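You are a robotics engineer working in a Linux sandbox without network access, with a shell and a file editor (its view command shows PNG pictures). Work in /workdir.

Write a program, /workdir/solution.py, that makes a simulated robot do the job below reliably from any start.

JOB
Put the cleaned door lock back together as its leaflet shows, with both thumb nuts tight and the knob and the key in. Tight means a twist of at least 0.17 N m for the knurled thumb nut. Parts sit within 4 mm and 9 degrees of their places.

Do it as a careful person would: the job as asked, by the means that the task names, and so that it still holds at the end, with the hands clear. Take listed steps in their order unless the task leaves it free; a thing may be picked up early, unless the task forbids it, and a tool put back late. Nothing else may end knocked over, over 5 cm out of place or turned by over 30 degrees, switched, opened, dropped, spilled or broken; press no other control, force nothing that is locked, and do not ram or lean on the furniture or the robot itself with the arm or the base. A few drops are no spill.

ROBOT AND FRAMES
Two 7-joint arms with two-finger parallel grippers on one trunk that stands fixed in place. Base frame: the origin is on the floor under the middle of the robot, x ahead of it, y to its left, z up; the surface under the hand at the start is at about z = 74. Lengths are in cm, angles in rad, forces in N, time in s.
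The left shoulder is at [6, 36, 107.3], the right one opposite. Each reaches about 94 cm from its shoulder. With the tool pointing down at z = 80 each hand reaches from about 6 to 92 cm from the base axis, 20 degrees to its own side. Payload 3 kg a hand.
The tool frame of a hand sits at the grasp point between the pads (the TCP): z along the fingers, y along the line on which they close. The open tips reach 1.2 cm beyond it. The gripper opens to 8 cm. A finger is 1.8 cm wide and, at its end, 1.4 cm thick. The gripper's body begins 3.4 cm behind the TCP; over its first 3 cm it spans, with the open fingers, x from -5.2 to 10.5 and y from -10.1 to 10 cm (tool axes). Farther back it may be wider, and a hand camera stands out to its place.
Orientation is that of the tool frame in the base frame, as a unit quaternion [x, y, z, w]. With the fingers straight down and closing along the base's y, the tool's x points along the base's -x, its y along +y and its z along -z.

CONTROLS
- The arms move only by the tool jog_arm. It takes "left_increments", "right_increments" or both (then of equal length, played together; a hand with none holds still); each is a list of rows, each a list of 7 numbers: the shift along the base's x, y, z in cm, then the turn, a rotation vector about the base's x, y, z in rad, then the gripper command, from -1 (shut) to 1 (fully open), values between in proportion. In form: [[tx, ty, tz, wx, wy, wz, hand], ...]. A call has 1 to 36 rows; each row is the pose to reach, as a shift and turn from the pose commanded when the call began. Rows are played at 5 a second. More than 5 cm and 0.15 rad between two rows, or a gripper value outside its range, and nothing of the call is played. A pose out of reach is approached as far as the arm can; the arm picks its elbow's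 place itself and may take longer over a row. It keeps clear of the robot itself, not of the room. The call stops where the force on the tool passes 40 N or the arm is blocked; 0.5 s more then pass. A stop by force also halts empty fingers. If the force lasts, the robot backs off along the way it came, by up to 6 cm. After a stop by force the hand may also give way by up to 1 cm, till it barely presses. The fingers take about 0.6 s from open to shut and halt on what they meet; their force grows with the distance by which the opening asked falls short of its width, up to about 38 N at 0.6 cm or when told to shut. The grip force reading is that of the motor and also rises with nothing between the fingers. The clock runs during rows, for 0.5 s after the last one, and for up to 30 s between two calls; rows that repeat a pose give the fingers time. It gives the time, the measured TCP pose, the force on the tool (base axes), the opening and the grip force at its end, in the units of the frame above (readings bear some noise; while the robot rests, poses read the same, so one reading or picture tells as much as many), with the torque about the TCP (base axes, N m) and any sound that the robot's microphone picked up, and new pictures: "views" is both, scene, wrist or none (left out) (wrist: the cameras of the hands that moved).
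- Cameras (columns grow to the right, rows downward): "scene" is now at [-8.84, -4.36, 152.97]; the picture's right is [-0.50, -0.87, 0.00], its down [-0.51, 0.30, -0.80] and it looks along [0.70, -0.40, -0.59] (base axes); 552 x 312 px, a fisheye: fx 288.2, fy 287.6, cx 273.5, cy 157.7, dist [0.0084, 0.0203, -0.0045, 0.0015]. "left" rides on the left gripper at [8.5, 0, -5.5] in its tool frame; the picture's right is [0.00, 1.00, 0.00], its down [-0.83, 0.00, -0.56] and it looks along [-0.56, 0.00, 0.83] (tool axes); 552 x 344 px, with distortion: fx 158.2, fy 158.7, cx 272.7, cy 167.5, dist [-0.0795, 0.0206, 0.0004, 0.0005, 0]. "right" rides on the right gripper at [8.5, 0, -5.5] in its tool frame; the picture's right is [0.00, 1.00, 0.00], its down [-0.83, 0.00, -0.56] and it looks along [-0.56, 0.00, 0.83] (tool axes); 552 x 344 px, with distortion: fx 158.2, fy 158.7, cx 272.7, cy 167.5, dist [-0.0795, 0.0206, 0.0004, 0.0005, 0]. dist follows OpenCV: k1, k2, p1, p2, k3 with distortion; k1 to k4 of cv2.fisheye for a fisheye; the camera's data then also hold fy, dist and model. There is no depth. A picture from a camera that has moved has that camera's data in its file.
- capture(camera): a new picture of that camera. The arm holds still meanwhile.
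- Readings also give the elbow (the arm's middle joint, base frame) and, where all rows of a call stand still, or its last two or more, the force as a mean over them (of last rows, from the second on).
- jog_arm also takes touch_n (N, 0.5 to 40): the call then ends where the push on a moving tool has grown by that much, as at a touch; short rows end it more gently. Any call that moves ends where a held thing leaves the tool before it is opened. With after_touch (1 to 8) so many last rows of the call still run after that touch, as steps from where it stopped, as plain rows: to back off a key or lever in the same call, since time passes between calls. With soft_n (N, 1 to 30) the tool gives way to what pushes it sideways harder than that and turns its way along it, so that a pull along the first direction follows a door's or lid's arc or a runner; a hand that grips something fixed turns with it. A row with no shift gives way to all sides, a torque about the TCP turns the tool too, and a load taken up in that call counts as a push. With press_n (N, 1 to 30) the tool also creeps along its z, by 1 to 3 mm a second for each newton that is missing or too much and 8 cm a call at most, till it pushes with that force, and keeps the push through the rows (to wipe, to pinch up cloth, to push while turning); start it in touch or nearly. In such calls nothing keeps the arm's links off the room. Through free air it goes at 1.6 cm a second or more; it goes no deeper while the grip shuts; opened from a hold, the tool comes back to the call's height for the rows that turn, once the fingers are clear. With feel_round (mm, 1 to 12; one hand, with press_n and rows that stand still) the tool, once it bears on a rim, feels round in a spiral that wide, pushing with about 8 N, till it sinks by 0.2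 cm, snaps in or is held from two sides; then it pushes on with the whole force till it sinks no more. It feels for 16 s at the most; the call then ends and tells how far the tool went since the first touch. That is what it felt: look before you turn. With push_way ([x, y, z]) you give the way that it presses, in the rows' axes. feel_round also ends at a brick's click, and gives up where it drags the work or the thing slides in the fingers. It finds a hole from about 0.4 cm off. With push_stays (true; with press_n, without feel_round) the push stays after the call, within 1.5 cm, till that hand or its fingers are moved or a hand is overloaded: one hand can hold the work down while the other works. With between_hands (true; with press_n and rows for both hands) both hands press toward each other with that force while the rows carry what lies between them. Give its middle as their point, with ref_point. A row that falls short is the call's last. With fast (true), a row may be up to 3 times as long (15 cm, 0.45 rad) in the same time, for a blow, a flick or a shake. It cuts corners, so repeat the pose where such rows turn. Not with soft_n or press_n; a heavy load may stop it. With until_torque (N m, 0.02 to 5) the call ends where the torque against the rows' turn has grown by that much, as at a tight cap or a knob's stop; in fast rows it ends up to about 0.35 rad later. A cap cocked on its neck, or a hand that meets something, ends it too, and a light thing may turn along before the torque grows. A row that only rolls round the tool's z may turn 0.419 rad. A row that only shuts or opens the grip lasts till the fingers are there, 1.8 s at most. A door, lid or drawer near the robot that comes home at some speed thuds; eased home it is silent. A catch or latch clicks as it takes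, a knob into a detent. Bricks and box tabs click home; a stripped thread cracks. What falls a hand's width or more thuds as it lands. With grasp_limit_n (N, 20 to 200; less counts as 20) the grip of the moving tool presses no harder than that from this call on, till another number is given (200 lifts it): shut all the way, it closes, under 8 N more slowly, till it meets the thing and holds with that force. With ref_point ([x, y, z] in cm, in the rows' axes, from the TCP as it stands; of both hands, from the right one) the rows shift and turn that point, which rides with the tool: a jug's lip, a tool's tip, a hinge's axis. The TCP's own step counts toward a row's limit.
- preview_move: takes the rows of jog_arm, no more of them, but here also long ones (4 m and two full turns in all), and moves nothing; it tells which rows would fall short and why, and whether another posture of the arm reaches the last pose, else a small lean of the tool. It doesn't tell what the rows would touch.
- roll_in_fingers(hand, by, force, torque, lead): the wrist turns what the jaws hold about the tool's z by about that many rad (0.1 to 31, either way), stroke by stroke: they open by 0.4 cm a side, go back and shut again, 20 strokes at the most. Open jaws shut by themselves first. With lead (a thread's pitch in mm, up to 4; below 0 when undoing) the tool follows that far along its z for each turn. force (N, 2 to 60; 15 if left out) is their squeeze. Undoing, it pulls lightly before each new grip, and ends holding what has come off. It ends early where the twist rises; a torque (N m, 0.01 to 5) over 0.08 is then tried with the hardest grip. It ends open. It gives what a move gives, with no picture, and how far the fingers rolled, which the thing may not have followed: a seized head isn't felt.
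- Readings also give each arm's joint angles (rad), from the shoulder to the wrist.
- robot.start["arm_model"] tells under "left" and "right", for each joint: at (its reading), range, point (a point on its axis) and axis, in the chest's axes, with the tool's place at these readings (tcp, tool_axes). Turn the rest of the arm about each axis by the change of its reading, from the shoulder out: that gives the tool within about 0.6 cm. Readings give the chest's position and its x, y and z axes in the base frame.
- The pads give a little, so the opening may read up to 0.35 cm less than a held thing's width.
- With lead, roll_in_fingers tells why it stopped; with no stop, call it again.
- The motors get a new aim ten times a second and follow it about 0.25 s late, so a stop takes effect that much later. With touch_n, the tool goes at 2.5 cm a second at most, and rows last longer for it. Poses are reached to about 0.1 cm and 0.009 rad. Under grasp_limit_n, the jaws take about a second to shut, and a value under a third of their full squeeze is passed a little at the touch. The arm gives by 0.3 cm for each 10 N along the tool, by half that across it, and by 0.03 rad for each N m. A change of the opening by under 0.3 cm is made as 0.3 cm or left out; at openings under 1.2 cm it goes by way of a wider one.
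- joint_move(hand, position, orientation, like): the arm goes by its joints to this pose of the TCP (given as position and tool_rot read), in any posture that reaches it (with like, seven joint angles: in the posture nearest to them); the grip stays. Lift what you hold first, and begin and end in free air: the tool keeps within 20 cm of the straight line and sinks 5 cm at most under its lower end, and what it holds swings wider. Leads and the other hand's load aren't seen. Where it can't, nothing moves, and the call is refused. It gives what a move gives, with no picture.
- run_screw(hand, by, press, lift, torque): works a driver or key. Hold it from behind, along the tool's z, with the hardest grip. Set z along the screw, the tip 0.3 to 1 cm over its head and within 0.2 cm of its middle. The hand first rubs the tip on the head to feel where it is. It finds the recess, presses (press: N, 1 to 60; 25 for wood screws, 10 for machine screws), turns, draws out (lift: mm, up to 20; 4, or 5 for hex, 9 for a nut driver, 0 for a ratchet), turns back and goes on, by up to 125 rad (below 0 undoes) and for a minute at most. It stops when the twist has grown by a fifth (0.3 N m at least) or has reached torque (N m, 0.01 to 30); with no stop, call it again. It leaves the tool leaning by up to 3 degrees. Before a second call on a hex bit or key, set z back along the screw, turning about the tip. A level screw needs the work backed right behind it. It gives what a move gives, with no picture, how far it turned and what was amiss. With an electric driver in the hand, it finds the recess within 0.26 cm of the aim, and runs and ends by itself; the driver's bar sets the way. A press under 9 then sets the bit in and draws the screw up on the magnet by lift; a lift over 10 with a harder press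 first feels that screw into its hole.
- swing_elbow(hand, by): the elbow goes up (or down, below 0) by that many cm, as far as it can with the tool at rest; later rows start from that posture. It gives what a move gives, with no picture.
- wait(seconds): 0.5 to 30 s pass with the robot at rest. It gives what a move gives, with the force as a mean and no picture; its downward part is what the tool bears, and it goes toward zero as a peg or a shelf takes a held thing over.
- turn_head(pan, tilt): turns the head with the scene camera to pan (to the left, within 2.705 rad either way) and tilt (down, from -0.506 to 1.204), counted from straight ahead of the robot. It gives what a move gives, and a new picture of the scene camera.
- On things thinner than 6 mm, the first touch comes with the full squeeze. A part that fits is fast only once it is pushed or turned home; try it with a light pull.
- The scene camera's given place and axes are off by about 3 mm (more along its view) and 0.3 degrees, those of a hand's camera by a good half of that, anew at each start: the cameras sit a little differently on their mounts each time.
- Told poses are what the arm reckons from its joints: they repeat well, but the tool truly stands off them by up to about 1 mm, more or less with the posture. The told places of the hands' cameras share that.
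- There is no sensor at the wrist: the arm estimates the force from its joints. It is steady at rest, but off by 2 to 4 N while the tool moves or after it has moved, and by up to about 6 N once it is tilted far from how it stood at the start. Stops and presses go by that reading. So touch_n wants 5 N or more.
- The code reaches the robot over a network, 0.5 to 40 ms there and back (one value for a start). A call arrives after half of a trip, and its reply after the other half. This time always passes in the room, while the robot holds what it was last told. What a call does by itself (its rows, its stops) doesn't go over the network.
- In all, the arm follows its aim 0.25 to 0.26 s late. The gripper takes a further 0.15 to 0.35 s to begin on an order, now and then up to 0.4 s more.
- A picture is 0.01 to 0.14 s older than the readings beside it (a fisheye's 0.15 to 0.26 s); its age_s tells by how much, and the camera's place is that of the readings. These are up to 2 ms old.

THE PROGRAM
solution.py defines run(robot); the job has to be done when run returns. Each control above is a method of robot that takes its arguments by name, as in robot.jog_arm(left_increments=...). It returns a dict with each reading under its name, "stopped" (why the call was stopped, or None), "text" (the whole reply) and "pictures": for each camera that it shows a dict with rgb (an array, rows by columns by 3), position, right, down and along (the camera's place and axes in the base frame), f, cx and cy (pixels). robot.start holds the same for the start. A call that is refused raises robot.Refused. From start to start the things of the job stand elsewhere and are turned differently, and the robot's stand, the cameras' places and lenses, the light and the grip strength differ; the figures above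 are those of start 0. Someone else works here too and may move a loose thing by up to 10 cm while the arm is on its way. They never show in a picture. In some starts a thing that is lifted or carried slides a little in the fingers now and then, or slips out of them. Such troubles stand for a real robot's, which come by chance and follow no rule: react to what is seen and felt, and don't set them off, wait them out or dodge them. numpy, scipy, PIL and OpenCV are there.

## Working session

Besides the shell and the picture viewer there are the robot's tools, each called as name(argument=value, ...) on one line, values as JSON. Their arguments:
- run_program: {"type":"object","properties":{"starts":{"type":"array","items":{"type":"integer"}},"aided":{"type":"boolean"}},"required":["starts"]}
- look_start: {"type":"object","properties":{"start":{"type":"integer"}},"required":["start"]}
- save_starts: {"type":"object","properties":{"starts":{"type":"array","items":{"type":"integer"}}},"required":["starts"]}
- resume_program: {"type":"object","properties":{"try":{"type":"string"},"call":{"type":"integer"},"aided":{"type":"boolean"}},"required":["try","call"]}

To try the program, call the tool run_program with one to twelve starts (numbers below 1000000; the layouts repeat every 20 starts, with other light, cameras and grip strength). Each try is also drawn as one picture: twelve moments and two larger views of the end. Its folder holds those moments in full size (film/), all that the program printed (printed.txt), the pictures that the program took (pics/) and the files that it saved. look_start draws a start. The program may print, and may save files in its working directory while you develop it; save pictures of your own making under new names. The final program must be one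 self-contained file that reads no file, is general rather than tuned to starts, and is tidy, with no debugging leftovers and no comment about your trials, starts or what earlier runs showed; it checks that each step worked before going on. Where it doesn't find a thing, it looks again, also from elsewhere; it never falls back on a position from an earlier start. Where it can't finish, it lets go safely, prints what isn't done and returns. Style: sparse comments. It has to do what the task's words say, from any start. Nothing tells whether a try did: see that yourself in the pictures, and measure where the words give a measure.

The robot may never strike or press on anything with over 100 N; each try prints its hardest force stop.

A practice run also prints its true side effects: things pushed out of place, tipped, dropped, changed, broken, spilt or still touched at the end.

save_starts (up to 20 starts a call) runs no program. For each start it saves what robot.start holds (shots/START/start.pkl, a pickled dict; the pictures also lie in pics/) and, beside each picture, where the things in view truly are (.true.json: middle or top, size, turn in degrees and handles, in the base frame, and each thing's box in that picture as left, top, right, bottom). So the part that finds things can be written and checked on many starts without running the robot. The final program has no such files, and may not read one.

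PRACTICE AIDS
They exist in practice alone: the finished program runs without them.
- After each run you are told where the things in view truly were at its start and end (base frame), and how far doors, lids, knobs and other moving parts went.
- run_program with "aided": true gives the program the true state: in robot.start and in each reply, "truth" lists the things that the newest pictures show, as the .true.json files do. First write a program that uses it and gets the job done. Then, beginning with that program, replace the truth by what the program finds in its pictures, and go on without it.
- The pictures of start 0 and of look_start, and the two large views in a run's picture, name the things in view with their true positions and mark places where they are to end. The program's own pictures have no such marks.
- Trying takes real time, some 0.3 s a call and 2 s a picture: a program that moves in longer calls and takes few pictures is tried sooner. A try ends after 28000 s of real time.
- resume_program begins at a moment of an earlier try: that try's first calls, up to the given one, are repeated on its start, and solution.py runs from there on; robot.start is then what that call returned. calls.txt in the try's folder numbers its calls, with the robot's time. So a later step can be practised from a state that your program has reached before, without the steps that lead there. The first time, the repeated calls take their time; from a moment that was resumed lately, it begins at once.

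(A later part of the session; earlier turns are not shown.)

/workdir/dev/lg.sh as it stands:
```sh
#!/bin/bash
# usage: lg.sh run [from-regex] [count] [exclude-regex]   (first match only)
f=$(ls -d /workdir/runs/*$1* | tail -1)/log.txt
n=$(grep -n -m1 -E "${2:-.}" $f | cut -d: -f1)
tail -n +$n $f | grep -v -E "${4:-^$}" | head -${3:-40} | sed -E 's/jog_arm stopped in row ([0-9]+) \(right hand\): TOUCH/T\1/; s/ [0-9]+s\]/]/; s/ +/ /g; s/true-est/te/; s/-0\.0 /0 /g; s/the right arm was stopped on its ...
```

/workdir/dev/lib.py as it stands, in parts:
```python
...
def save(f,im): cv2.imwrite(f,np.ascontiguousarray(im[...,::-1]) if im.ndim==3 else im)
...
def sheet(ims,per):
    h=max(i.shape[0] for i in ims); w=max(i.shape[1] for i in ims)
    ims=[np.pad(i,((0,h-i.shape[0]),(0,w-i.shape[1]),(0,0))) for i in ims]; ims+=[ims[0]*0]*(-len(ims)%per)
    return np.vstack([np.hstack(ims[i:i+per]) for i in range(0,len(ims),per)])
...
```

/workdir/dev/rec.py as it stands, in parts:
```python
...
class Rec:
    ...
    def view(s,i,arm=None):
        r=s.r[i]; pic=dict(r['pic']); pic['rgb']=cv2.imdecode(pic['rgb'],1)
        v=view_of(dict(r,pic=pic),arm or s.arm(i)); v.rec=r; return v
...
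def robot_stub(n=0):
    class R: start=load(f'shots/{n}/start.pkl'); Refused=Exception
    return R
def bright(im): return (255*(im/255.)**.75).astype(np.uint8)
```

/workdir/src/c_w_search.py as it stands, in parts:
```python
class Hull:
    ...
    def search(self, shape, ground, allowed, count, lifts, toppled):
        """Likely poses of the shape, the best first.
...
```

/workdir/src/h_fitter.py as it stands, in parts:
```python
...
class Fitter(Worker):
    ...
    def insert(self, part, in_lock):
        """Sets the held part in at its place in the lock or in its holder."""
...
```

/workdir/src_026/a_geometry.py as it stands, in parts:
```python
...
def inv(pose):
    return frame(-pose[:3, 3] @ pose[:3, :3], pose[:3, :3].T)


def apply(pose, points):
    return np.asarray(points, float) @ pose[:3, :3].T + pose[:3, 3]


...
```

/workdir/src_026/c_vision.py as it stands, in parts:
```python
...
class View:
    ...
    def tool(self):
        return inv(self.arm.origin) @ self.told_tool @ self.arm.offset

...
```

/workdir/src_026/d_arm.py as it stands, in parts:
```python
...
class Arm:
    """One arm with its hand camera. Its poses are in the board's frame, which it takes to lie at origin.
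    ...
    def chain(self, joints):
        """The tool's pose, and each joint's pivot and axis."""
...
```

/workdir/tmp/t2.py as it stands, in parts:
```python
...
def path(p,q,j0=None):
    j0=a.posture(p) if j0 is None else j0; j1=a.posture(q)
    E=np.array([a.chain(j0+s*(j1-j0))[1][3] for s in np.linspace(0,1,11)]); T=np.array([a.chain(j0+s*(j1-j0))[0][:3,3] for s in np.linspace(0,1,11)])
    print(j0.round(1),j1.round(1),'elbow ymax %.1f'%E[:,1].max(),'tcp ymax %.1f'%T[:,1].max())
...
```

```bash
cd /workdir; W=150 bash dev/lg.sh 027_start122 "DROP" 60 "others|check_case|lift|recover"; tail -1 runs/027_start122/log.txt
```

```text
[100] DROP key 0 [ 2.58 -2.64 4.5 ]
[111] inspect v31 key ASTRAY 0.90 [ 2.35 -1.68 2.8 ] yaw 43.6 tilt 90.1 te [ 0.04 0.02 -0.06] yaw 44 tilt 90 (10s)
[117] inspect v34 key ASTRAY 0.83 [ 2.39 -1.69 2.81] yaw 43.8 tilt 89.3 te [ 0.02 0.04 -0.12] yaw 44 tilt 90 (10s)
[117] next_move right key cost 2.8 open 3.4 lean 5 -> lock 
[124] grip key v37 0.46 w 2.35/2.4 F 39.3 hold [-.02 0 .02] 
[125] ! jog_arm stopped in row 6 (right hand): the held thing left the tool
[125] step TROUBLE the key slipped out
[125] -> the key slipped out
[134] swing_to q3 1.0->0.0 
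[138] inspect v38 key ASTRAY 0.81 [ 2.18 -1.85 2.69] yaw 43.3 tilt 89.1 te [ 0. 0.08 -0.01] yaw 44 tilt 90 (10s)
[138] next_move right key cost 2.4 open 4.2 lean 2 -> lock 
[144] grip key v41 0.38 w 2.35/2.4 F 38.7 hold [-.01 0 .06] 
[146] check_hold v42 0.23/0.22 [.04 .05 .03](-1 0 1) 
[153] check_hold v43 0.35/0.40 [-.55 -.42 -.07](8 -11 -1) SLID 
[153] erect w 2.35 at [14.72 -.21 10.45] key [-1.17 -.80 6.52] bow [-.10 -.09 1.07] X [-.03 -.99 -.14] 
[157] check_hold v44 0.21/0.26 [.14 .07 -.02](-2 3 1) 
[159] check_hold v45 0.20/0.24 [.06 .07 -.02](-1 2 1) 
[161] step touch 1.73 F [.70 -.60 -.90] 
[162] work_in True [-.10 -.04 -.35](0 0 4) F [-.20 -.10 .60] 
[163] step down -0.03 F [-1.90 .70 .60] 
[163] insert key short -0.15 camera yaw 274 
[181] verify v49 key* BAD 0.14/0.15[-.07 -.05 -.15](0 0 4) te [-0.91 -2.32 -3.32] yaw -91 tilt 90 lock 0.33 [-.07 .07 0](0 0 0) case te [.02 .13] 0 
[187] inspect v52 key ASTRAY 0.81 [-6. -6.16 0.14] yaw -91.1 tilt 87.4 te [0.15 0.11 0.03] yaw -91 tilt 90 (10s)
[187] next_move left key cost 14.1 open 7.3 lean 2 -> [ 9.06 -12.47 0.32] yaw 64.1 tilt 87.4 
[206] calibrate left origin [47.92 -6.57 74.87] yaw -90.0 tilt 0.0 mount [.16 -.13 .35](0 0 0) off -0.02 sup 0.61 
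[213] grip key v61 0.46 w 6.70/6.8 F 0.2 hold [0 0 -.01] 
[215] check_hold v62 0.37/0.43 [.02 0 0](0 0 1) 
[220] step down -0.00 F [.10 -.80 -.60] 
[232] inspect v63 key 0.94 [ 9.11 -12.74 0.41] yaw 64.5 tilt 90.3 te [-0. 0.17 -0.06] yaw 64 tilt 90 
[232] next_move right key cost 1.2 open 4.2 lean 1 -> lock 
[238] grip key v66 0.46 w 2.35/2.4 F 39.6 hold [-.02 0 -.02] 
[240] check_hold v67 0.39/0.39 [-.05 -.03 .07](-2 -1 -1) SLID 
[247] check_hold v68 0.52/0.51 [-.02 -.03 -.02](0 -1 -1) SLID 
[247] erect w 2.35 at [14.90 -.13 10.37] key [-.13 -.14 6.53] bow [-.07 -.01 .93] X [-.05 -1.00 -.02] 
[252] check_hold v69 0.36/0.42 [.17 .05 .04](-1 3 1) 
[254] check_hold v70 0.37/0.41 [.17 .07 .05](-1 2 1) 
[257] step down 0.17 F [-1.80 -.40 6.20] 
[257] insert key short 0.05 camera yaw 268 
[265] verify v71 key ok 0.35/0.38[-.05 -.04 0](0 0 0) te [0.11 0.17 0.03] yaw -2 tilt 0 lock 0.37 [-.09 .06 0](0 0 0) case te [.04 .14] 0 
[265] TRIAL 0 True
[265] next_move right key cost 0.0 open 2.2 lean 0 -> lock 
[271] grip key v74 0.54 w 0.51/0.44 F 39.2 hold [-.05 0 -.03] 
[273] check_hold v75 0.51/0.25 [0 .07 0](-2 0 -1) 
[275] DROP key 1 [17.4 1.68 4.5 ]
[286] inspect v76 key ASTRAY 0.88 [17.4 0.94 0.35] yaw 76.0 tilt 88.8 te [-0.05 0.07 -0.09] yaw 76 tilt 90 (9s)
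[294] inspect v79 key ASTRAY 0.88 [17.39 0.93 0.34] yaw 75.6 tilt 89.4 te [-0.04 0.1 -0.05] yaw 76 tilt 90 (9s)
[294] next_move right key cost 14.3 open 2.9 lean 2 -> [ 8.01 -8.26 0.46] yaw -36.1 tilt 89.4 
[300] grip key v82 0.51 w 2.35/2.4 F 38.7 hold [-.07 0 .02] 
[302] check_hold v83 0.40/0.39 [.03 .06 .02](1 -1 -2) SLID 
[307] step down 0.02 F [.30 .60 2.00] 
[311] swing_to q3 -0.5->0.9 
[319] inspect v84 key 0.91 [ 8.34 -8.65 0.33] yaw -39.4 tilt 89.9 te [0.05 0.17 0. ] yaw -39 tilt 90 (6s)
[319] next_move right key cost 1.5 open 4.2 lean 0 -> lock 
[325] grip key v87 0.52 w 2.35/2.4 F 38.9 hold [-.01 0 .03] 
[327] check_hold v88 0.59/0.59 [.01 .01 -.01](4 1 -1) SLID 
[333] check_hold v89 0.51/0.51 [.06 .10 0](-1 1 3) SLID 
[333] erect w 2.35 at [25.46 3.29 10.31] key [.13 .25 6.55] bow [.01 .02 .95] X [-.01 -1.00 .04] 
[337] check_hold v90 0.45/0.40 [.13 -.06 .03](1 1 2) 
[339] check_hold v91 0.43/0.35 [.11 -.08 0](2 1 1) 
[342] step down 0.21 F [-.40 -1.10 6.60] 
[476 964s] END real 1653 cpu 259 {'jog_arm': 1014, 'joint_move': 26, 'capture': 82}
```

```bash
cd /workdir && W=150 bash dev/lg.sh 027_start124 "survey" 70 "others|check_case|lift|recover"; grep -n "N" runs/027_start124/log.txt | grep "!" | cut -c1-250
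```

```text
[47] survey dea:1.03@8,-15 bra:1.30@15,-6 cop:1.22@15,-12 lat:1.02@-18,-7 fol:0.98@6,8 spr:0.91@-11,-18 cov:1.20@-18,6 fir:1.03@2,-19 sec:0.97@27,-14 
[54] inspect v16 cover 1.20 [-17.95 6.54 1. ] yaw 0.0 tilt 0.0 te [-0.01 0.08 -0. ] yaw 0 tilt 0 
[54] next_move right cover cost 0.0 open 4.6 lean 0 -> lock 
[60] grip cover v19 0.77 w 2.70/2.78 F 41.3 hold [.01 0 -.01] 
[62] check_hold v20 0.66/0.67 [0 .04 0](0 1 0) 
[65] check_hold v21 0.51/0.48 [.03 .03 0](0 0 0) 
[67] check_hold v22 0.51/0.51 [.05 .02 .01](0 0 0) 
[69] step down 0.15 F [-1.30 -.90 1.90] 
[70] rock None [-.10 -.02 -.02](0 0 0) F [-.80 -1.50 5.00] 
[70] insert cover short -0.00 camera yaw 315 
[79] verify v23 cov ok 0.41/0.43[-.04 -.08 0](0 0 0) te [0.01 0.09 0.02] yaw 0 tilt 0 lock 0.54 [-.05 .06 0](0 0 0) case te [-.03 .01] 0 
[89] inspect v26 key 0.89 [22.58 3.16 0. ] yaw -0.8 tilt 0.0 te [ 0.05 0.14 -0. ] yaw 0 tilt 0 
[89] next_move right key cost 0.0 open 2.2 lean 0 -> lock 
[95] grip key v29 0.59 w 0.50/0.44 F 41.1 hold [.06 0 0] 
[97] check_hold v30 0.40/0.44 [.01 .02 0](0 0 0) 
[99] DROP key 0 [ 3.5 -2.37 4.5 ]
[110] inspect v31 key ASTRAY 0.98 [ 3.43 -7.97 0.46] yaw -82.8 tilt 91.3 te [-0.06 -0.04 -0.08] yaw -83 tilt 90 (9s)
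[116] inspect v34 key ASTRAY 0.93 [ 3.37 -8. 0.31] yaw -82.9 tilt 89.9 te [-0. -0.02 -0.01] yaw -83 tilt 90 (10s)
[116] next_move right key cost 3.4 open 2.9 lean 2 -> lock 
[122] grip key v37 0.44 w 2.35/2.4 F 41.0 hold [.02 0 -.01] 
[124] check_hold v38 0.42/0.42 [-.01 .04 .01](-3 0 0) SLID 
[131] check_hold v39 0.70/0.70 [0 -.05 -.07](1 0 1) SLID 
[131] erect w 2.35 at [14.76 -.16 10.45] key [.03 -.07 6.56] bow [.01 .02 .96] X [.03 1.00 .02] 
[134] check_hold v40 0.72/0.71 [.03 -.01 0](0 0 1) 
[136] check_hold v41 0.73/0.73 [.09 -.01 .01](0 1 2) 
[142] step down 0.17 F [-.80 .60 5.00] 
[142] insert key short 0.05 camera yaw 89 
[155] verify v42 key ok 0.57/0.59[.01 -.04 0](0 0 0) te [-0.02 0.04 -0. ] yaw 0 tilt 0 lock 0.54 [-.07 .07 0](0 0 0) case te [0 0] 0 
[155] TRIAL 0 True
[155] next_move right key cost 0.0 open 2.2 lean 0 -> lock 
[162] grip key v45 0.54 w 0.50/0.44 F 41.4 hold [.02 0 .04] 
[164] check_hold v46 0.48/0.39 [0 -.01 0](1 0 1) 
[166] DROP key 1 [ 3.48 -2.38 4.5 ]
[177] inspect v47 key ASTRAY 0.60 [ 3.55 -2.55 2.36] yaw 1.8 tilt 0.0 te [-0.03 0.1 0.04] yaw 0 tilt 0 (9s)
[183] inspect v47 key 0.48 [ 3.55 -2.51 2.4 ] yaw 1.1 tilt 0.0 te [-0.03 0.06 0. ] yaw 0 tilt 0 (7s)
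[183] inspect v47 key ASTRAY 0.57 [ 3.55 -2.51 2.39] yaw 0.6 tilt 0.0 te [-0.03 0.07 0.01] yaw 0 tilt 0 (17s)
[202] survey dea:1.03@8,-15 bra:1.20@15,-6 cop:1.15@15,-12 lat:1.01@-18,-7 fol:0.92@6,8 spr:0.92@-11,-18 fir:0.97@2,-19 sec:0.90@28,-14 key:0.57@-10,1
[213] ! jog_arm stops so far: 1, the hardest at 89 N stopped in row 4 (right hand): the force on the tool passed its limit at 89 N (the readings are f
[213] -> WAY: stopped in row 4 (right hand): the force on the tool passed its limit at 89 N (the readings are from after the stop)
[220] inspect v64 key ASTRAY 0.21 [-7.75 13.78 0. ] yaw 2.3 tilt 19.2 te [ 10.68 -15.28 2.58] yaw 0 tilt 0 (9s)
[226] inspect v64 key 0.17 [-15.1 17.96 7.59] yaw -168.6 tilt 135.7 te [ 16.71 -18.98 0.64] yaw 0 tilt 0 (6s)
[226] inspect v64 key ASTRAY 0.22 [-11.36 13.96 5.22] yaw -179.1 tilt 150.4 te [ 13.19 -16.29 3.54] yaw 0 tilt 0 (14s)
[245] survey dea:1.02@8,-15 bra:1.24@15,-6 cop:1.36@15,-12 lat:1.04@-18,-7 fol:0.99@6,8 spr:0.34@12,-11 fir:0.74@27,-14 sec:0.69@-11,-18 key:0.52@4,-1
[251] inspect v79 key ASTRAY 0.46 [ 0.09 -24.3 0.9 ] yaw -20.4 tilt 89.1 te [ 2.23 18.67 4.84] yaw 0 tilt 0 (9s)
[257] inspect v79 key 0.44 [ 7.62 -18.3 0.56] yaw 97.3 tilt 85.9 te [-0.74 16.29 5. ] yaw 0 tilt 0 
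[257] inspect v79 key ASTRAY 0.45 [ 2.92 -24.54 0.48] yaw 8.8 tilt 84.9 te [ 1.11 18.74 5.02] yaw 0 tilt 0 (12s)
[275] survey dea:1.02@8,-15 bra:1.27@15,-6 cop:1.16@15,-12 lat:1.06@-18,-7 fol:0.93@6,8 spr:0.87@-11,-18 fir:1.05@2,-19 sec:0.99@28,-14 key:0.48@18,18
[281] inspect v94 key ASTRAY 0.48 [ 3.54 -2.56 2.38] yaw -178.9 tilt 0.0 te [-0.03 0.12 0.02] yaw 0 tilt 0 (8s)
[287] inspect v94 key 0.09 [ 0.67 2.07 11.49] yaw -179.2 tilt 167.2 te [ 2.11 -4.7 -2.37] yaw 0 tilt 0 (7s)
[287] inspect v94 key ASTRAY 0.53 [ 3.59 -2.51 2.05] yaw 4.2 tilt 1.0 te [-0.06 0.12 0.35] yaw 0 tilt 0 (13s)
[305] survey dea:1.01@8,-15 bra:1.19@15,-6 cop:1.15@15,-12 lat:1.00@-18,-7 fol:0.91@6,8 spr:0.90@-11,-18 fir:1.00@2,-19 sec:0.88@27,-14 key:0.45@15,18
[317] inspect v109 key ASTRAY 0.47 [12.44 19.49 2.23] yaw 151.3 tilt 51.6 te [ -6.31 -21.44 1.46] yaw 0 tilt 0 (8s)
[325] inspect v109 key 0.26 [18.46 17.64 5.3 ] yaw -81.2 tilt 85.0 te [-11.56 -20.33 0.2 ] yaw 0 tilt 0 
[325] inspect v109 key ASTRAY 0.26 [11.7 19.42 2.24] yaw 157.2 tilt 42.5 te [ -5.97 -21.27 1.05] yaw 0 tilt 0 (13s)
[344] survey dea:1.05@8,-15 bra:1.25@15,-6 cop:1.32@15,-12 lat:1.04@-18,-7 fol:1.01@6,8 spr:0.32@11,-12 fir:0.99@2,-19 sec:0.90@27,-14 key:0.54@-10,-1
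[350] inspect v124 key ASTRAY 0.43 [ -7.4 -18.46 5.92] yaw -152.9 tilt 144.9 te [12.86 15.78 2.66] yaw 0 tilt 0 (9s)
[356] inspect v124 key 0.36 [-12.09 -17.95 6.54] yaw 7.2 tilt 166.1 te [14.79 15.4 2.56] yaw 0 tilt 0 (6s)
[356] inspect v124 key ASTRAY 0.34 [ -9.13 -17.47 0.72] yaw -77.0 tilt 89.0 te [15.95 15.84 5.02] yaw 0 tilt 0 (14s)
[374] survey dea:0.97@8,-15 bra:1.26@15,-6 cop:1.17@15,-12 lat:1.05@-18,-7 fol:0.90@6,8 spr:0.38@27,-15 fir:0.96@28,-14 sec:0.55@-11,-18 key:0.49@4,-1
[380] inspect v139 key ASTRAY 0.46 [ 0.23 -24.36 0.9 ] yaw -18.9 tilt 89.1 te [ 2.19 18.7 4.85] yaw 0 tilt 0 (9s)
[386] inspect v139 key 0.43 [ 2.94 -24.56 0.47] yaw 9.0 tilt 84.9 te [ 1.11 18.77 5.02] yaw 0 tilt 0 
[386] inspect v139 key ASTRAY 0.44 [ 2.95 -24.56 0.53] yaw 9.1 tilt 85.5 te [ 1.1 18.77 5.01] yaw 0 tilt 0 (13s)
[404] survey dea:1.01@8,-15 bra:1.21@15,-6 cop:1.13@15,-12 lat:1.03@-18,-7 fol:0.93@6,8 spr:0.52@-9,-18 fir:1.03@2,-19 sec:0.87@28,-14 key:0.53@-12,-1
[404] -> the key is not to be found
[410] inspect v154 key ASTRAY 0.37 [-10.09 -20.93 5.88] yaw -167.2 tilt 149.0 te [12.79 12.22 -1.37] yaw -31 tilt 114 (9s)
[416] inspect v154 key 0.27 [-11.08 -18.06 6.7 ] yaw 17.4 tilt 177.9 te [13.18 10.95 -1.7 ] yaw -31 tilt 114 (6s)
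[416] inspect v154 key ASTRAY 0.33 [ -7.74 -18.38 5.82] yaw -171.8 tilt 147.3 te [11.76 11.12 -1.36] yaw -31 tilt 114 (12s)
[434] survey dea:1.06@8,-15 bra:1.26@15,-6 cop:1.33@15,-12 lat:1.05@-18,-7 fol:1.01@6,8 spr:0.88@-11,-18 fir:0.97@2,-19 sec:0.90@28,-14 key:0.44@14,18
[445] inspect v169 key ASTRAY 0.43 [15.29 15.68 8.44] yaw -24.4 tilt 137.8 te [-15.16 -23.67 -4.32] yaw -31 tilt 114 (8s)
[456] inspect v169 key 0.18 [12.55 19.84 1.54] yaw 25.5 tilt 56.0 te [-12.68 -25.3 -1.85] yaw -31 tilt 114 
49:[213 434s]    ! jog_arm stops so far: 1, the hardest at 89 N stopped in row 4 (right hand): the force on the tool passed its limit at 89 N (the readings are from after the stop)
89:[493 1266s]    ! jog_arm stops so far: 1, the hardest at 89 N stopped in row 10 (right hand): TOUCH
```

```bash
cd /workdir && W=140 bash dev/lg.sh 027_start126 "survey" 120 "others|check_case|lift|recover|swing_to|check_hold|grip key" | cut -c1-140 | awk 'NR==1||NR>9'; head -3 runs/027_start126/log.txt | cut -c1-200; ls runs/027_start126
```

```text
[46] survey dea:0.98@-18,-10 bra:1.25@15,-6 cop:1.12@15,-12 lat:1.06@-17,-4 fol:0.92@7,15 spr:0.65@-21,-21 cov:1.21@-18,6 fir:1.08@18,-18 se
[89] next_move right key cost 0.0 open 2.2 lean 0 -> lock 
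[99] DROP key 0 [21.26 2.81 4.5 ]
[110] inspect v31 key ASTRAY 0.74 [21.37 2.78 1.81] yaw 1.1 tilt 0.0 te [-0.06 -0. -0.01] yaw 1 tilt 0 (7s)
[110] next_move right key cost 0.0 open 2.2 lean 0 -> lock 
[129] step down 0.13 F [-1.20 -.20 3.80] 
[129] insert key short 0.01 camera yaw 359 
[141] verify v38 key ok 0.43/0.52[-.14 -.08 .04](0 -4 0) te [-0.13 0.02 -0.04] yaw -1 tilt 4 lock 0.53 [-.02 .06 0](0 0 0) case te [-.07 -.0
[141] TRIAL 0 True
[141] next_move right key cost 0.1 open 2.2 lean 4 -> lock 
[151] DROP key 1 [-0.07 -3.41 4.5 ]
[162] inspect v43 key ASTRAY 0.93 [-1.55 -7.09 0.54] yaw -90.1 tilt 91.1 te [-0.14 -0.01 -0.17] yaw -92 tilt 90 (10s)
[168] inspect v46 key ASTRAY 0.88 [-1.64 -7.22 0.13] yaw -91.4 tilt 88.3 te [-0.07 0.05 0.06] yaw -92 tilt 90 (10s)
[168] next_move right key cost 11.4 open 4.2 lean 2 -> [ -9.4 -10.95 0.31] yaw 89.2 tilt 88.3 
[181] step down -0.04 F [-.60 .20 1.10] 
[190] inspect v51 key 0.99 [ -9.18 -10.83 0.25] yaw 85.7 tilt 89.5 te [-0.12 0. 0.03] yaw 86 tilt 90 
[190] GONE spring no truth
[208] survey dea:0.97@-18,-10 bra:1.22@15,-6 cop:1.17@15,-12 lat:1.02@-17,-5 fol:0.93@7,15 spr:0.57@-7,-12 fir:1.05@18,-19 sec:0.99@6,10 key
[208] next_move right key cost 4.5 open 2.9 lean 2 -> lock 
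[214] ! T10
[223] erect w 2.38 at [14.67 .47 10.40] key [-.82 .08 6.56] bow [-.58 .03 .97] X [.05 1.00 -.01] 
[235] step down 0.15 F [-.90 1.10 3.70] 
[235] insert key short 0.03 camera yaw 87 
[248] verify v68 key ok 0.52/0.54[.06 .01 0](0 0 -3) te [-0.11 -0. 0. ] yaw -2 tilt 0 lock 0.55 [.03 -.19 0](0 0 0) case te [-.02 -.01] 0 
[248] TRIAL 1 True
[248] next_move right key cost 0.0 open 2.2 lean 0 -> lock 
[259] DROP key 2 [19.89 2.41 4.5 ]
[270] inspect v73 key ASTRAY 0.80 [17.59 2.57 1.34] yaw -3.5 tilt 72.2 te [-0.01 0.03 0.02] yaw 0 tilt 72 (9s)
[270] next_move right key cost 8.0 open 2.2 lean 1 -> [ 9.24 -10.95 0.29] yaw 177.8 tilt 72.2 
[283] step down 0.01 F [.20 1.00 .60] 
[294] inspect v78 key 0.72 [ 9.44 -10.92 0.35] yaw -177.8 tilt 81.0 te [-0.08 0.01 0.02] yaw -179 tilt 80 (6s)
[300] inspect v78 key 0.83 [ 9.42 -11.02 0.15] yaw 176.7 tilt 79.0 te [-0.09 0.06 0.1 ] yaw -179 tilt 80 (7s)
[300] inspect v78 key ASTRAY 0.74 [ 9.44 -10.9 0.42] yaw 176.3 tilt 81.7 te [-0.08 0.01 -0.01] yaw -179 tilt 80 (17s)
[300] GONE spring no truth
[318] survey dea:1.00@-18,-10 bra:1.29@15,-6 cop:1.37@15,-12 lat:1.08@-17,-5 fol:0.93@7,15 spr:0.27@10,-12 fir:1.12@18,-19 sec:0.99@6,10 key
[318] next_move right key cost 8.0 open 2.2 lean 1 -> [ 0.09 -9.37 0.3 ] yaw -33.2 tilt 79.0 
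[331] step touch 0.75 F [-.20 1.80 2.30] 
[343] inspect v95 key 0.76 [ 0.29 -9.42 0.33] yaw -30.7 tilt 80.5 te [-0.01 -0.02 0.01] yaw -29 tilt 80 (6s)
[343] next_move right key cost 8.0 open 2.2 lean 0 -> [ 5.91 -12.67 0.31] yaw 149.0 tilt 80.5 
[356] step down 0.01 F [.80 .30 .50] 
[367] inspect v100 key 0.78 [ 5.99 -12.79 0.2 ] yaw 153.8 tilt 79.3 te [-0.02 -0.01 0.07] yaw 150 tilt 80 
[367] next_move right key cost 8.0 open 2.2 lean 1 -> [ 5.87 -12.71 0.3 ] yaw 153.6 tilt 79.3 
[379] step down 0.02 F [.80 -.60 -.40] 
[388] inspect v105 key 0.89 [ 5.91 -12.59 0.18] yaw 142.7 tilt 78.8 te [-0.12 0.03 0.06] yaw 150 tilt 80 (6s)
[388] next_move right key cost 8.0 open 2.2 lean 1 -> [ 3.08 -14.33 0.3 ] yaw 84.2 tilt 78.8 
[400] step down -0.03 F [-.70 .30 .40] 
[409] inspect v110 key 0.88 [ 3.14 -14.28 0.2 ] yaw 94.0 tilt 79.3 te [-0.07 0.04 0.07] yaw 91 tilt 80 (6s)
[409] next_move right key cost 8.0 open 2.2 lean 1 -> [ 6.34 -11.03 0.3 ] yaw -177.8 tilt 79.3 
[421] step down -0.02 F [-.70 .50 -.70] 
[430] inspect v115 key 0.88 [ 6.45 -11.04 0.18] yaw 172.3 tilt 79.1 te [-0.12 -0. 0.08] yaw 179 tilt 80 
[430] next_move right key cost 8.0 open 2.2 lean 1 -> [ 3.08 -14.34 0.3 ] yaw 84.3 tilt 79.1 
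[443] step touch 0.72 F [.80 .70 .20] 
[445] GIVE UP key
[445] TRIAL 2 False
[445] END real 1620 cpu 294 {'jog_arm': 894, 'joint_move': 13, 'capture': 88}
[0 0s] /workdir/runs/027_start126
[25 55s]    ! jog_arm stopped in row 13 (right hand): TOUCH
[25 55s] calibrate right origin [47.99 -6.59 74.9 ] yaw -89.9 tilt 0.0 mount [-.05 -.02 -.02](0 0 0) off 0.02 sup 0.56 (8s)
calls.txt
film
film.png
log.txt
pics
printed.txt
rec.pkl
solution.py
```

View /workdir/runs/027_start126/film.png

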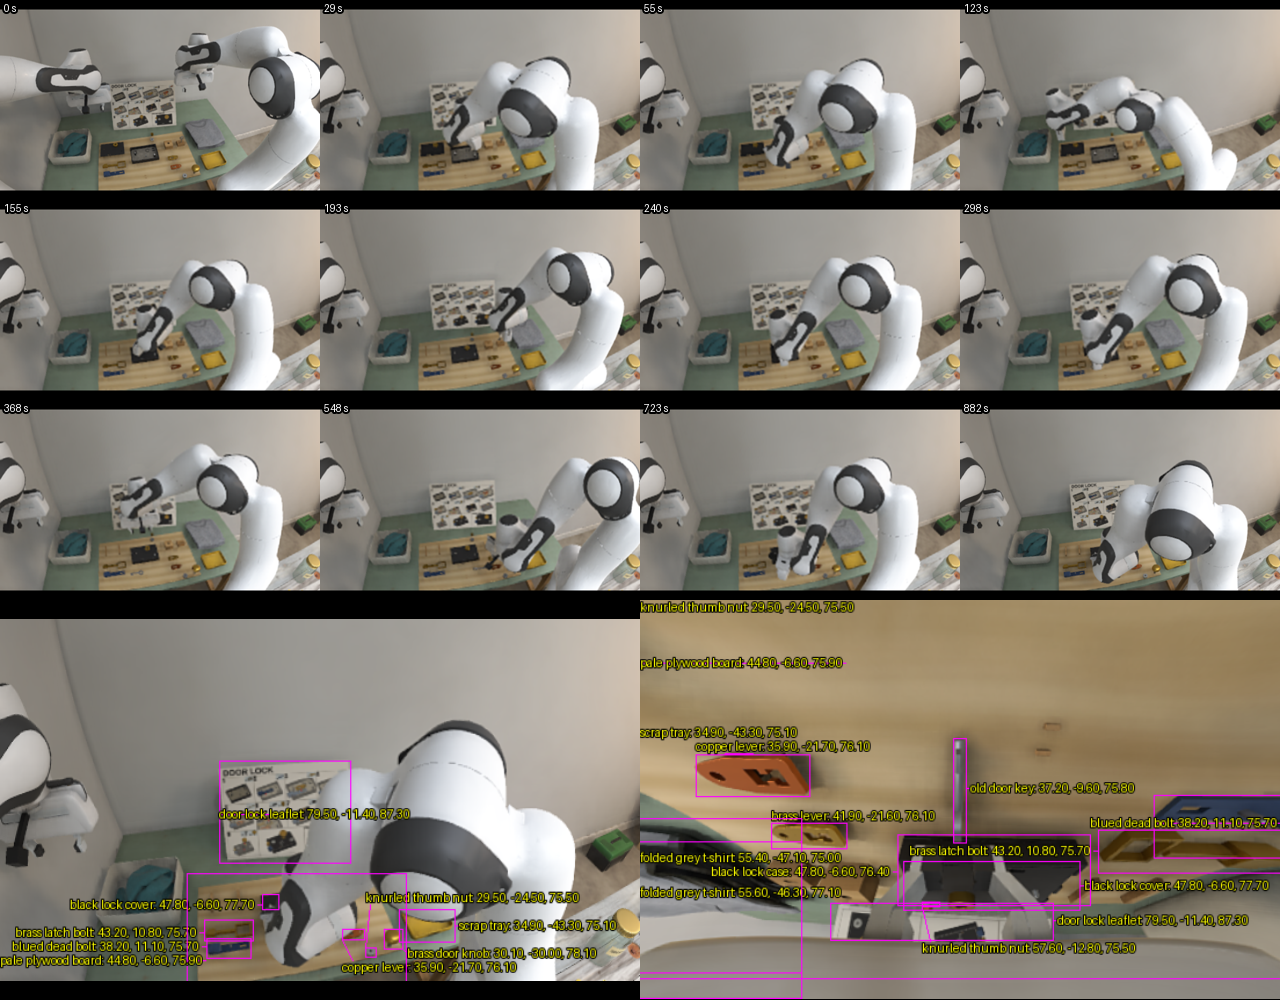

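```bash
cd /workdir && cat > dev/t_moves.py <<'E'
# when did things move?  usage: t_moves.py run regex [threshold]
from rec import *
import re
R=Rec(sys.argv[1]); last={}
for i,r in enumerate(R.r):
    for t in r['truth'] or []:
        if re.search(sys.argv[2],t['name']) and 'size' in t:
            c=np.array(t['centre']); k=t['name']
            if k not in last or np.linalg.norm(last[k][0]-c)>float((sys.argv[3:] or [.04])[0]): print(i,'call',r['n'],'since',last.get(k,(0,0))[1],r['tag'][-30:],k,c,t.get('yaw'),t.get('tilt'),'tool',R.view(i).tool[:3,3].round(1)); last[k]=(c,r['n'])
            else: last[k]=(last[k][0],r['n'])
E
python dev/t_moves.py 027_start126 "board|spring|leaflet"; python dev/t_moves.py 027_start124 "board|leaflet"; python dev/t_moves.py 027_start127 "board|dead|case" .2;
```

```text
0 call 7 since 0  coil spring [27.2 14.1 75. ] 30.0 31 tool [ 1.7  0.1 23.5]
0 call 7 since 0  pale plywood board [45.  -6.5 75.9] -90.0 0 tool [ 1.7  0.1 23.5]
0 call 7 since 0  door lock leaflet [ 79.5 -11.4  87.3] -95.0 0 tool [ 1.7  0.1 23.5]
51 call 186 since 176  pale plywood board [44.8 -6.6 75.9] -90.0 0 tool [ -8.  -21.7   9. ]
0 call 7 since 0  pale plywood board [45.  -6.5 75.9] -90.0 0 tool [ 1.8 -0.1 23.5]
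0 call 7 since 0  door lock leaflet [ 76.2 -10.4  87.3] -91.0 0 tool [ 1.8 -0.1 23.5]
64 call 215 since 210  door lock leaflet [78.8 -9.8 87.3] -96.0 0 tool [-17.4   8.6  13.2]
65 call 217 since 215  door lock leaflet [79.1 -9.7 87.3] -97.0 0 tool [-14.   23.9  13.2]
0 call 7 since 0  blued dead bolt [32.8 21.8 75.2] 173.0 23 tool [ 1.8  0.  23.5]
0 call 7 since 0  black lock case [48.  -6.5 76.4] -90.0 0 tool [ 1.8  0.  23.5]
0 call 7 since 0  pale plywood board [45.  -6.5 75.9] -90.0 0 tool [ 1.8  0.  23.5]
38 call 140 since 128 /insert/check_hold black lock case [48.5 -7.  76.4] -90.0 0 tool [15.   2.4  5.8]
148 call 419 since 417  blued dead bolt [34.6 24.3 74.8] -168.0 2 tool [-31.2 -10.3   9. ]
149 call 421 since 419  blued dead bolt [36.3 26.6 74.8] -159.0 0 tool [-21.   -6.5   9. ]
```

```bash
cd /workdir && sed -n 176,188p runs/027_start126/calls.txt | cut -c1-200; W=200 bash dev/lg.sh 027_start126 "^.174" 10; sed -n 208,216p runs/027_start124/calls.txt | cut -c1-200; W=150 bash dev/lg.sh 027_start127 "DROP" 44 "others|check_case|lift|recover|swing_to|check_hold|grip key"
```

```text
176 323.9 s capture
177 325.2 s jog_arm
178 330.5 s jog_arm
179 332.7 s jog_arm
180 334.6 s jog_arm
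181 337.9 s jog_arm
182 339.4 s jog_arm
183 340.9 s jog_arm
184 342.2 s jog_arm
185 344.6 s jog_arm
186 344.6 s capture
187 346.9 s jog_arm
188 346.9 s capture
[174] grip key v49 0.52 w 2.36/2.4 F 27.9 hold [-.05 0 -.03] 
[176] check_hold v50 0.44/0.43 [-.09 .09 -.15](1 -2 -2) SLID 
[181] step down -0.04 F [-.60 .20 1.10] 
[190] inspect v51 key 0.99 [ -9.18 -10.83 0.25] yaw 85.7 tilt 89.5 te [-0.12 0. 0.03] yaw 86 tilt 90 
[190] GONE spring no truth
[208] survey dea:0.97@-18,-10 bra:1.22@15,-6 cop:1.17@15,-12 lat:1.02@-17,-5 fol:0.93@7,15 spr:0.57@-7,-12 fir:1.05@18,-19 sec:0.99@6,10 key:0.99@-6,-11 kno:0.79@23,-18 (48s)
[208] next_move right key cost 4.5 open 2.9 lean 2 -> lock 
[214] ! T10
[215] grip key v63 0.47 w 2.38/2.4 F 28.1 hold [-.03 0 -.04] 
[217] check_hold v64 0.52/0.52 [.06 .07 .03](-2 0 1) SLID 
208 426.4 s jog_arm
209 427.3 s jog_arm
210 427.3 s capture
211 428.6 s jog_arm
212 432.3 s jog_arm
213 433.7 s jog_arm
214 436.1 s jog_arm
215 436.1 s capture
216 438.6 s jog_arm
[102] DROP key 0 [19.98 2.43 4.5 ]
[113] inspect v31 key ASTRAY 0.90 [20.14 2.4 2.03] yaw 174.8 tilt 66.4 te [-0.1 -0.05 -0.01] yaw 2 tilt 66 (8s)
[113] next_move right key cost 4.5 open 2.2 lean 42 -> lock 
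[133] step touch 1.69 F [1.20 1.20 .30] 
[134] ! jog_arm the right tool went since the first touch: [0.61, -0.11, -0.06]
[134] feel_in False [.12 .62 -.05](0 1 0) F [-.40 3.50 7.10] 
[145] insert TROUBLE the case isn't where it was
[145] -> the case isn't where it was
[146] insert TROUBLE the right arm can't reach that far
[149] step down -0.14 F [.30 -1.60 4.20] 
[171] survey dea:0.47@-28,-15 bra:1.27@15,-6 cop:1.24@15,-12 lat:1.11@-13,-15 fol:1.09@14,12 spr:0.85@-21,-7 fir:1.04@-2,-16 sec:1.11@19,-0 key:0.57@1
[180] inspect v49 key ASTRAY 0.33 [ 4.44 19.18 1.94] yaw -11.0 tilt 0.0 te [-17.33 -19.24 -5.06] yaw 149 tilt 90 (8s)
[190] inspect v49 key 0.29 [12.93 19.76 2.79] yaw 143.1 tilt 64.5 te [-22.8 -19.25 -3.98] yaw 149 tilt 90 (6s)
[190] inspect v49 key ASTRAY 0.22 [ 7.08 18.26 6.92] yaw 160.7 tilt 127.2 te [-22.58 -19.02 -4.59] yaw 149 tilt 90 (14s)
[209] survey dea:0.45@-27,-10 bra:1.32@15,-6 cop:1.43@15,-12 lat:1.07@-13,-15 fol:1.10@14,12 spr:0.84@-21,-7 fir:1.11@19,-0 sec:1.05@-2,-16 key:0.69@4
[216] inspect v64 key ASTRAY 0.26 [ 5.59 -26.31 -0.52] yaw -105.5 tilt 90.9 te [-15.19 25.32 0.85] yaw 149 tilt 90 (8s)
[222] inspect v64 key 0.11 [ 5.41 -19.47 0.27] yaw -11.7 tilt 18.9 te [-17.43 18.7 -3.21] yaw 149 tilt 90 (7s)
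[222] inspect v64 key ASTRAY 0.24 [ 0.88 -25.58 -0.53] yaw -75.5 tilt 83.3 te [-17.11 25.08 0.42] yaw 149 tilt 90 (15s)
[243] survey dea:0.39@-27,-13 bra:1.33@15,-6 cop:1.22@15,-12 lat:1.12@-13,-15 fol:1.03@14,12 spr:0.58@-13,-2 fir:1.08@-2,-16 sec:0.50@-21,-7 key:0.48@
[249] inspect v79 key ASTRAY 0.27 [-0.84 -3.37 0.39] yaw -1.4 tilt 0.0 te [-12.04 3.3 -3.51] yaw 149 tilt 90 (6s)
[255] inspect v79 key 0.11 [ 1.54 2.61 10.21] yaw -59.1 tilt 171.3 te [-14.89 -2.89 -6.57] yaw 149 tilt 90 (6s)
[255] inspect v79 key ASTRAY 0.25 [-0.77 -3.3 0.36] yaw 1.1 tilt 0.0 te [-12.11 3.23 -3.48] yaw 149 tilt 90 (14s)
[273] survey dea:0.46@-28,-15 bra:1.24@15,-6 cop:1.26@15,-12 lat:1.03@-13,-15 fol:1.08@14,12 spr:0.89@-21,-7 fir:1.06@-2,-16 sec:1.02@19,-0 key:0.41@1
[284] inspect v94 key ASTRAY 0.24 [ 6.49 19.29 10.34] yaw -3.0 tilt 171.3 te [-18.87 -19.23 -6.7 ] yaw 149 tilt 90 (9s)
[293] inspect v94 key 0.28 [10.36 20.12 1.74] yaw -152.6 tilt 57.2 te [-25.99 -19.41 -3.3 ] yaw 149 tilt 90 (7s)
[293] inspect v94 key ASTRAY 0.20 [10.98 19.85 2.43] yaw 135.4 tilt 70.5 te [-20.69 -19.43 -3.28] yaw 149 tilt 90 (13s)
[312] survey dea:0.87@-28,-15 bra:1.33@15,-6 cop:1.38@15,-12 lat:1.02@-13,-15 fol:1.09@14,12 spr:0.82@-21,-7 fir:1.09@-2,-16 sec:1.10@19,-0 key:0.65@2
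[322] inspect v109 key ASTRAY 0.28 [ 28.6 -22.82 5.6 ] yaw -167.4 tilt 163.6 te [-41.42 23.71 -2.05] yaw 149 tilt 90 (7s)
[330] inspect v109 key 0.30 [ 23.89 -22.84 -0.71] yaw 179.8 tilt 18.3 te [-35.7 22.78 -2.24] yaw 149 tilt 90 
[330] inspect v109 key ASTRAY 0.50 [ 28.98 -22.93 5.67] yaw 0.5 tilt 159.2 te [-43.06 22.78 -2.21] yaw 149 tilt 90 (10s)
[350] survey dea:0.42@-29,-20 bra:1.34@15,-6 cop:1.20@15,-12 lat:1.10@-13,-15 fol:1.02@14,12 spr:0.47@-14,-1 fir:1.10@-2,-16 sec:1.07@19,-0 key:0.39@-
[360] inspect v124 key ASTRAY 0.45 [-24.35 -7.06 5.78] yaw -54.0 tilt 144.2 te [ 9.48 6.97 -2.74] yaw 149 tilt 90 (9s)
[370] inspect v124 key 0.42 [-18.2 -6.03 6.42] yaw 142.3 tilt 153.3 te [ 6.79 6.37 -3.1 ] yaw 149 tilt 90 (7s)
[370] inspect v124 key ASTRAY 0.36 [-17.93 -6.66 5.89] yaw 139.6 tilt 149.4 te [ 6.78 6.68 -2.68] yaw 149 tilt 90 (15s)
[388] survey dea:0.47@-28,-15 bra:1.27@15,-6 cop:1.24@15,-12 lat:1.07@-13,-15 fol:1.06@14,12 spr:0.85@-21,-7 fir:1.09@-2,-16 sec:1.10@19,-0 key:0.93@-
[388] -> the key is not to be found
[394] inspect v139 key ASTRAY 0.99 [-14.61 -2.91 0.28] yaw 148.6 tilt 89.8 te [-0.05 -0.06 -0.01] yaw 149 tilt 90 (9s)
[394] next_move right key cost 11.1 open 4.2 lean 1 -> [-13.56 -5.08 0.43] yaw -154.9 tilt 89.8 
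[406] step down 0.00 F [1.00 -.40 -2.00] 
[415] inspect v144 key 0.95 [-13.34 -4.95 0.15] yaw -152.4 tilt 88.9 te [-0.07 -0.03 0.06] yaw -152 tilt 90 
[415] next_move right spring cost 0.2 open 3.0 lean 0 -> [-21. -14. 0.01] yaw 30.0 tilt 0.0 
[421] inspect v147 spring 0.73 [-20.98 -6.56 -0. ] yaw -43.0 tilt 0.0 te [-0.1 -0.11 -0.02] yaw 137 tilt 0 
[421] next_move left key cost 10.0 open 4.2 lean 1 -> [-13.51 -5.06 0.34] yaw -154.0 tilt 88.9 
[440] calibrate left origin [48. -6.55 74.92] yaw -90.0 tilt 0.0 mount [.05 .06 -.36](-1 0 0) off -0.03 sup 0.56 
```

```bash
cd /workdir && python - <<'E'
import sys; sys.path.insert(0,'dev')
from rec import *
R=Rec('027_start126')
print([(i,r['n']) for i,r in enumerate(R.r) if any('spring' in t['name'] for t in r['truth'] or [])])
A=Arm(robot_stub(6),'right')
for run,ii in (('027_start126',(48,49,50,51,52)),('027_start127',(146,147,148,149)),('027_start124',(63,64,65))):
    R=Rec(run); A.origin=R.r[ii[0]]['origin']
    for i in ii:
        j=R.r[i]['joints']; t,p,_=A.chain(j); print(run[-3:],i,R.r[i]['n'],j.round(2),'tool',R.view(i).tool[:3,3].round(1),'yaw %.0f'%np.degrees(np.arctan2(*-R.view(i).tool[1::-1,0])),'elbow',apply(inv(A.origin),p[3]).round(0),'wrist',apply(inv(A.origin),p[5]).round(0))
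R=Rec('027_start124'); R2=Rec('027_start126'); R3=Rec('027_start127')
save('tmp/a.png',sheet([bright(r.view(i).rgb) for r,i in ((R,63),(R,64),(R2,50),(R2,51),(R3,147),(R3,148))],2))
E
ls runs/027_start126/film; grep -n "^21[0-5] \|^41[5-9] \|^42[01] " runs/027_start124/calls.txt runs/027_start127/calls.txt | cut -c1-100
```

```text
[(0, 7), (1, 10), (6, 22), (7, 28), (8, 30), (9, 32), (11, 38), (12, 40), (18, 52), (21, 63), (22, 65), (23, 75), (32, 108), (33, 110), (36, 121), (37, 123), (39, 139), (40, 141), (41, 144), (42, 149), (43, 158), (44, 160), (46, 164), (47, 166)]
126 48 168 [ 0.39  0.28  0.36  2.43 -0.23  0.46 -0.63] tool [-4.9 -7.   9. ] yaw 180 elbow [ 21. -28.  61.] wrist [  2. -12.  30.]
126 49 171 [ 0.9   0.44 -0.07  2.34 -0.01  0.37  1.87] tool [-7.8 -7.4  3.5] yaw 31 elbow [ 13. -28.  57.] wrist [ -2. -14.  24.]
126 50 176 [ 0.97  0.47 -0.13  2.34  0.08  0.36  1.83] tool [-7.8 -7.5  2.8] yaw 30 elbow [ 12. -29.  57.] wrist [ -2. -14.  24.]
126 51 186 [ 0.34  0.18  0.68  2.64 -0.3   0.38 -0.81] tool [ -8.  -21.7   9. ] yaw -150 elbow [ 21. -33.  62.] wrist [  1. -24.  30.]
126 52 188 [ 0.39  0.51  0.52  2.11 -0.43  0.63 -0.89] tool [-16.3  -7.2   9. ] yaw -150 elbow [ 17. -24.  56.] wrist [ -8. -10.  30.]
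127 146 415 [ 0.48  0.52  0.35  2.03 -0.3   0.63 -0.02] tool [-14.9  -2.    9. ] yaw 150 elbow [ 16. -24.  56.] wrist [-7. -7. 30.]
127 147 417 [ 0.57  0.77  0.33  1.58 -0.3   0.83 -0.03] tool [-22.8   4.2   9. ] yaw 150 elbow [ 12. -20.  50.] wrist [-15.  -0.  30.]
127 148 419 [ 0.78  0.74  0.35  1.65 -0.32  0.81  0.23] tool [-31.2 -10.3   9. ] yaw 150 elbow [  8. -25.  50.] wrist [-23. -13.  30.]
127 149 421 [ 0.61  0.57  0.35  1.95 -0.3   0.67  0.1 ] tool [-21.   -6.5   9. ] yaw 150 elbow [ 14. -24.  55.] wrist [-13. -10.  30.]
124 63 210 [ 0.46  0.7   0.03  1.54 -0.02  0.9   0.49] tool [-3.4 20.6 13.2] yaw 90 elbow [ 17. -18.  51.] wrist [ 1. 13. 34.]
124 64 215 [ 0.49  0.67  0.3   1.63 -0.24  0.88 -0.68] tool [-17.4   8.6  13.2] yaw 180 elbow [ 15. -20.  52.] wrist [-11.   3.  34.]
124 65 217 [ 0.46  1.06  0.25  0.91 -0.24  1.19 -0.91] tool [-14.   23.9  13.2] yaw -180 elbow [ 14. -15.  41.] wrist [-9. 17. 34.]
00_0s.png
01_29s.png
02_55s.png
03_123s.png
04_155s.png
05_193s.png
06_240s.png
07_298s.png
08_368s.png
09_548s.png
10_723s.png
11_882s.png
runs/027_start124/calls.txt:210:210 427.3 s capture
runs/027_start124/calls.txt:211:211 428.6 s jog_arm
runs/027_start124/calls.txt:212:212 432.3 s jog_arm
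runs/027_start124/calls.txt:213:213 433.7 s jog_arm
runs/027_start124/calls.txt:214:214 436.1 s jog_arm
runs/027_start124/calls.txt:215:215 436.1 s capture
runs/027_start124/calls.txt:415:415 1047.3 s jog_arm
runs/027_start124/calls.txt:416:416 1047.4 s capture
runs/027_start124/calls.txt:417:417 1070.1 s jog_arm
runs/027_start124/calls.txt:418:418 1070.1 s capture
runs/027_start124/calls.txt:419:419 1072.4 s jog_arm
runs/027_start124/calls.txt:420:420 1072.4 s capture
runs/027_start124/calls.txt:421:421 1074.7 s jog_arm
runs/027_start127/calls.txt:210:210 469.9 s jog_arm
runs/027_start127/calls.txt:211:211 469.9 s capture
runs/027_start127/calls.txt:212:212 471.8 s jog_arm
runs/027_start127/calls.txt:213:213 471.8 s capture
runs/027_start127/calls.txt:214:214 473.4 s jog_arm
runs/027_start127/calls.txt:215:215 474.3 s jog_arm
runs/027_start127/calls.txt:415:415 1030.8 s capture
runs/027_start127/calls.txt:416:416 1039.9 s jog_arm
runs/027_start127/calls.txt:417:417 1039.9 s capture
runs/027_start127/calls.txt:418:418 1041.9 s jog_arm
runs/027_start127/calls.txt:419:419 1041.9 s capture
runs/027_start127/calls.txt:420:420 1043.6 s jog_arm
runs/027_start127/calls.txt:421:421 1043.6 s capture
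```

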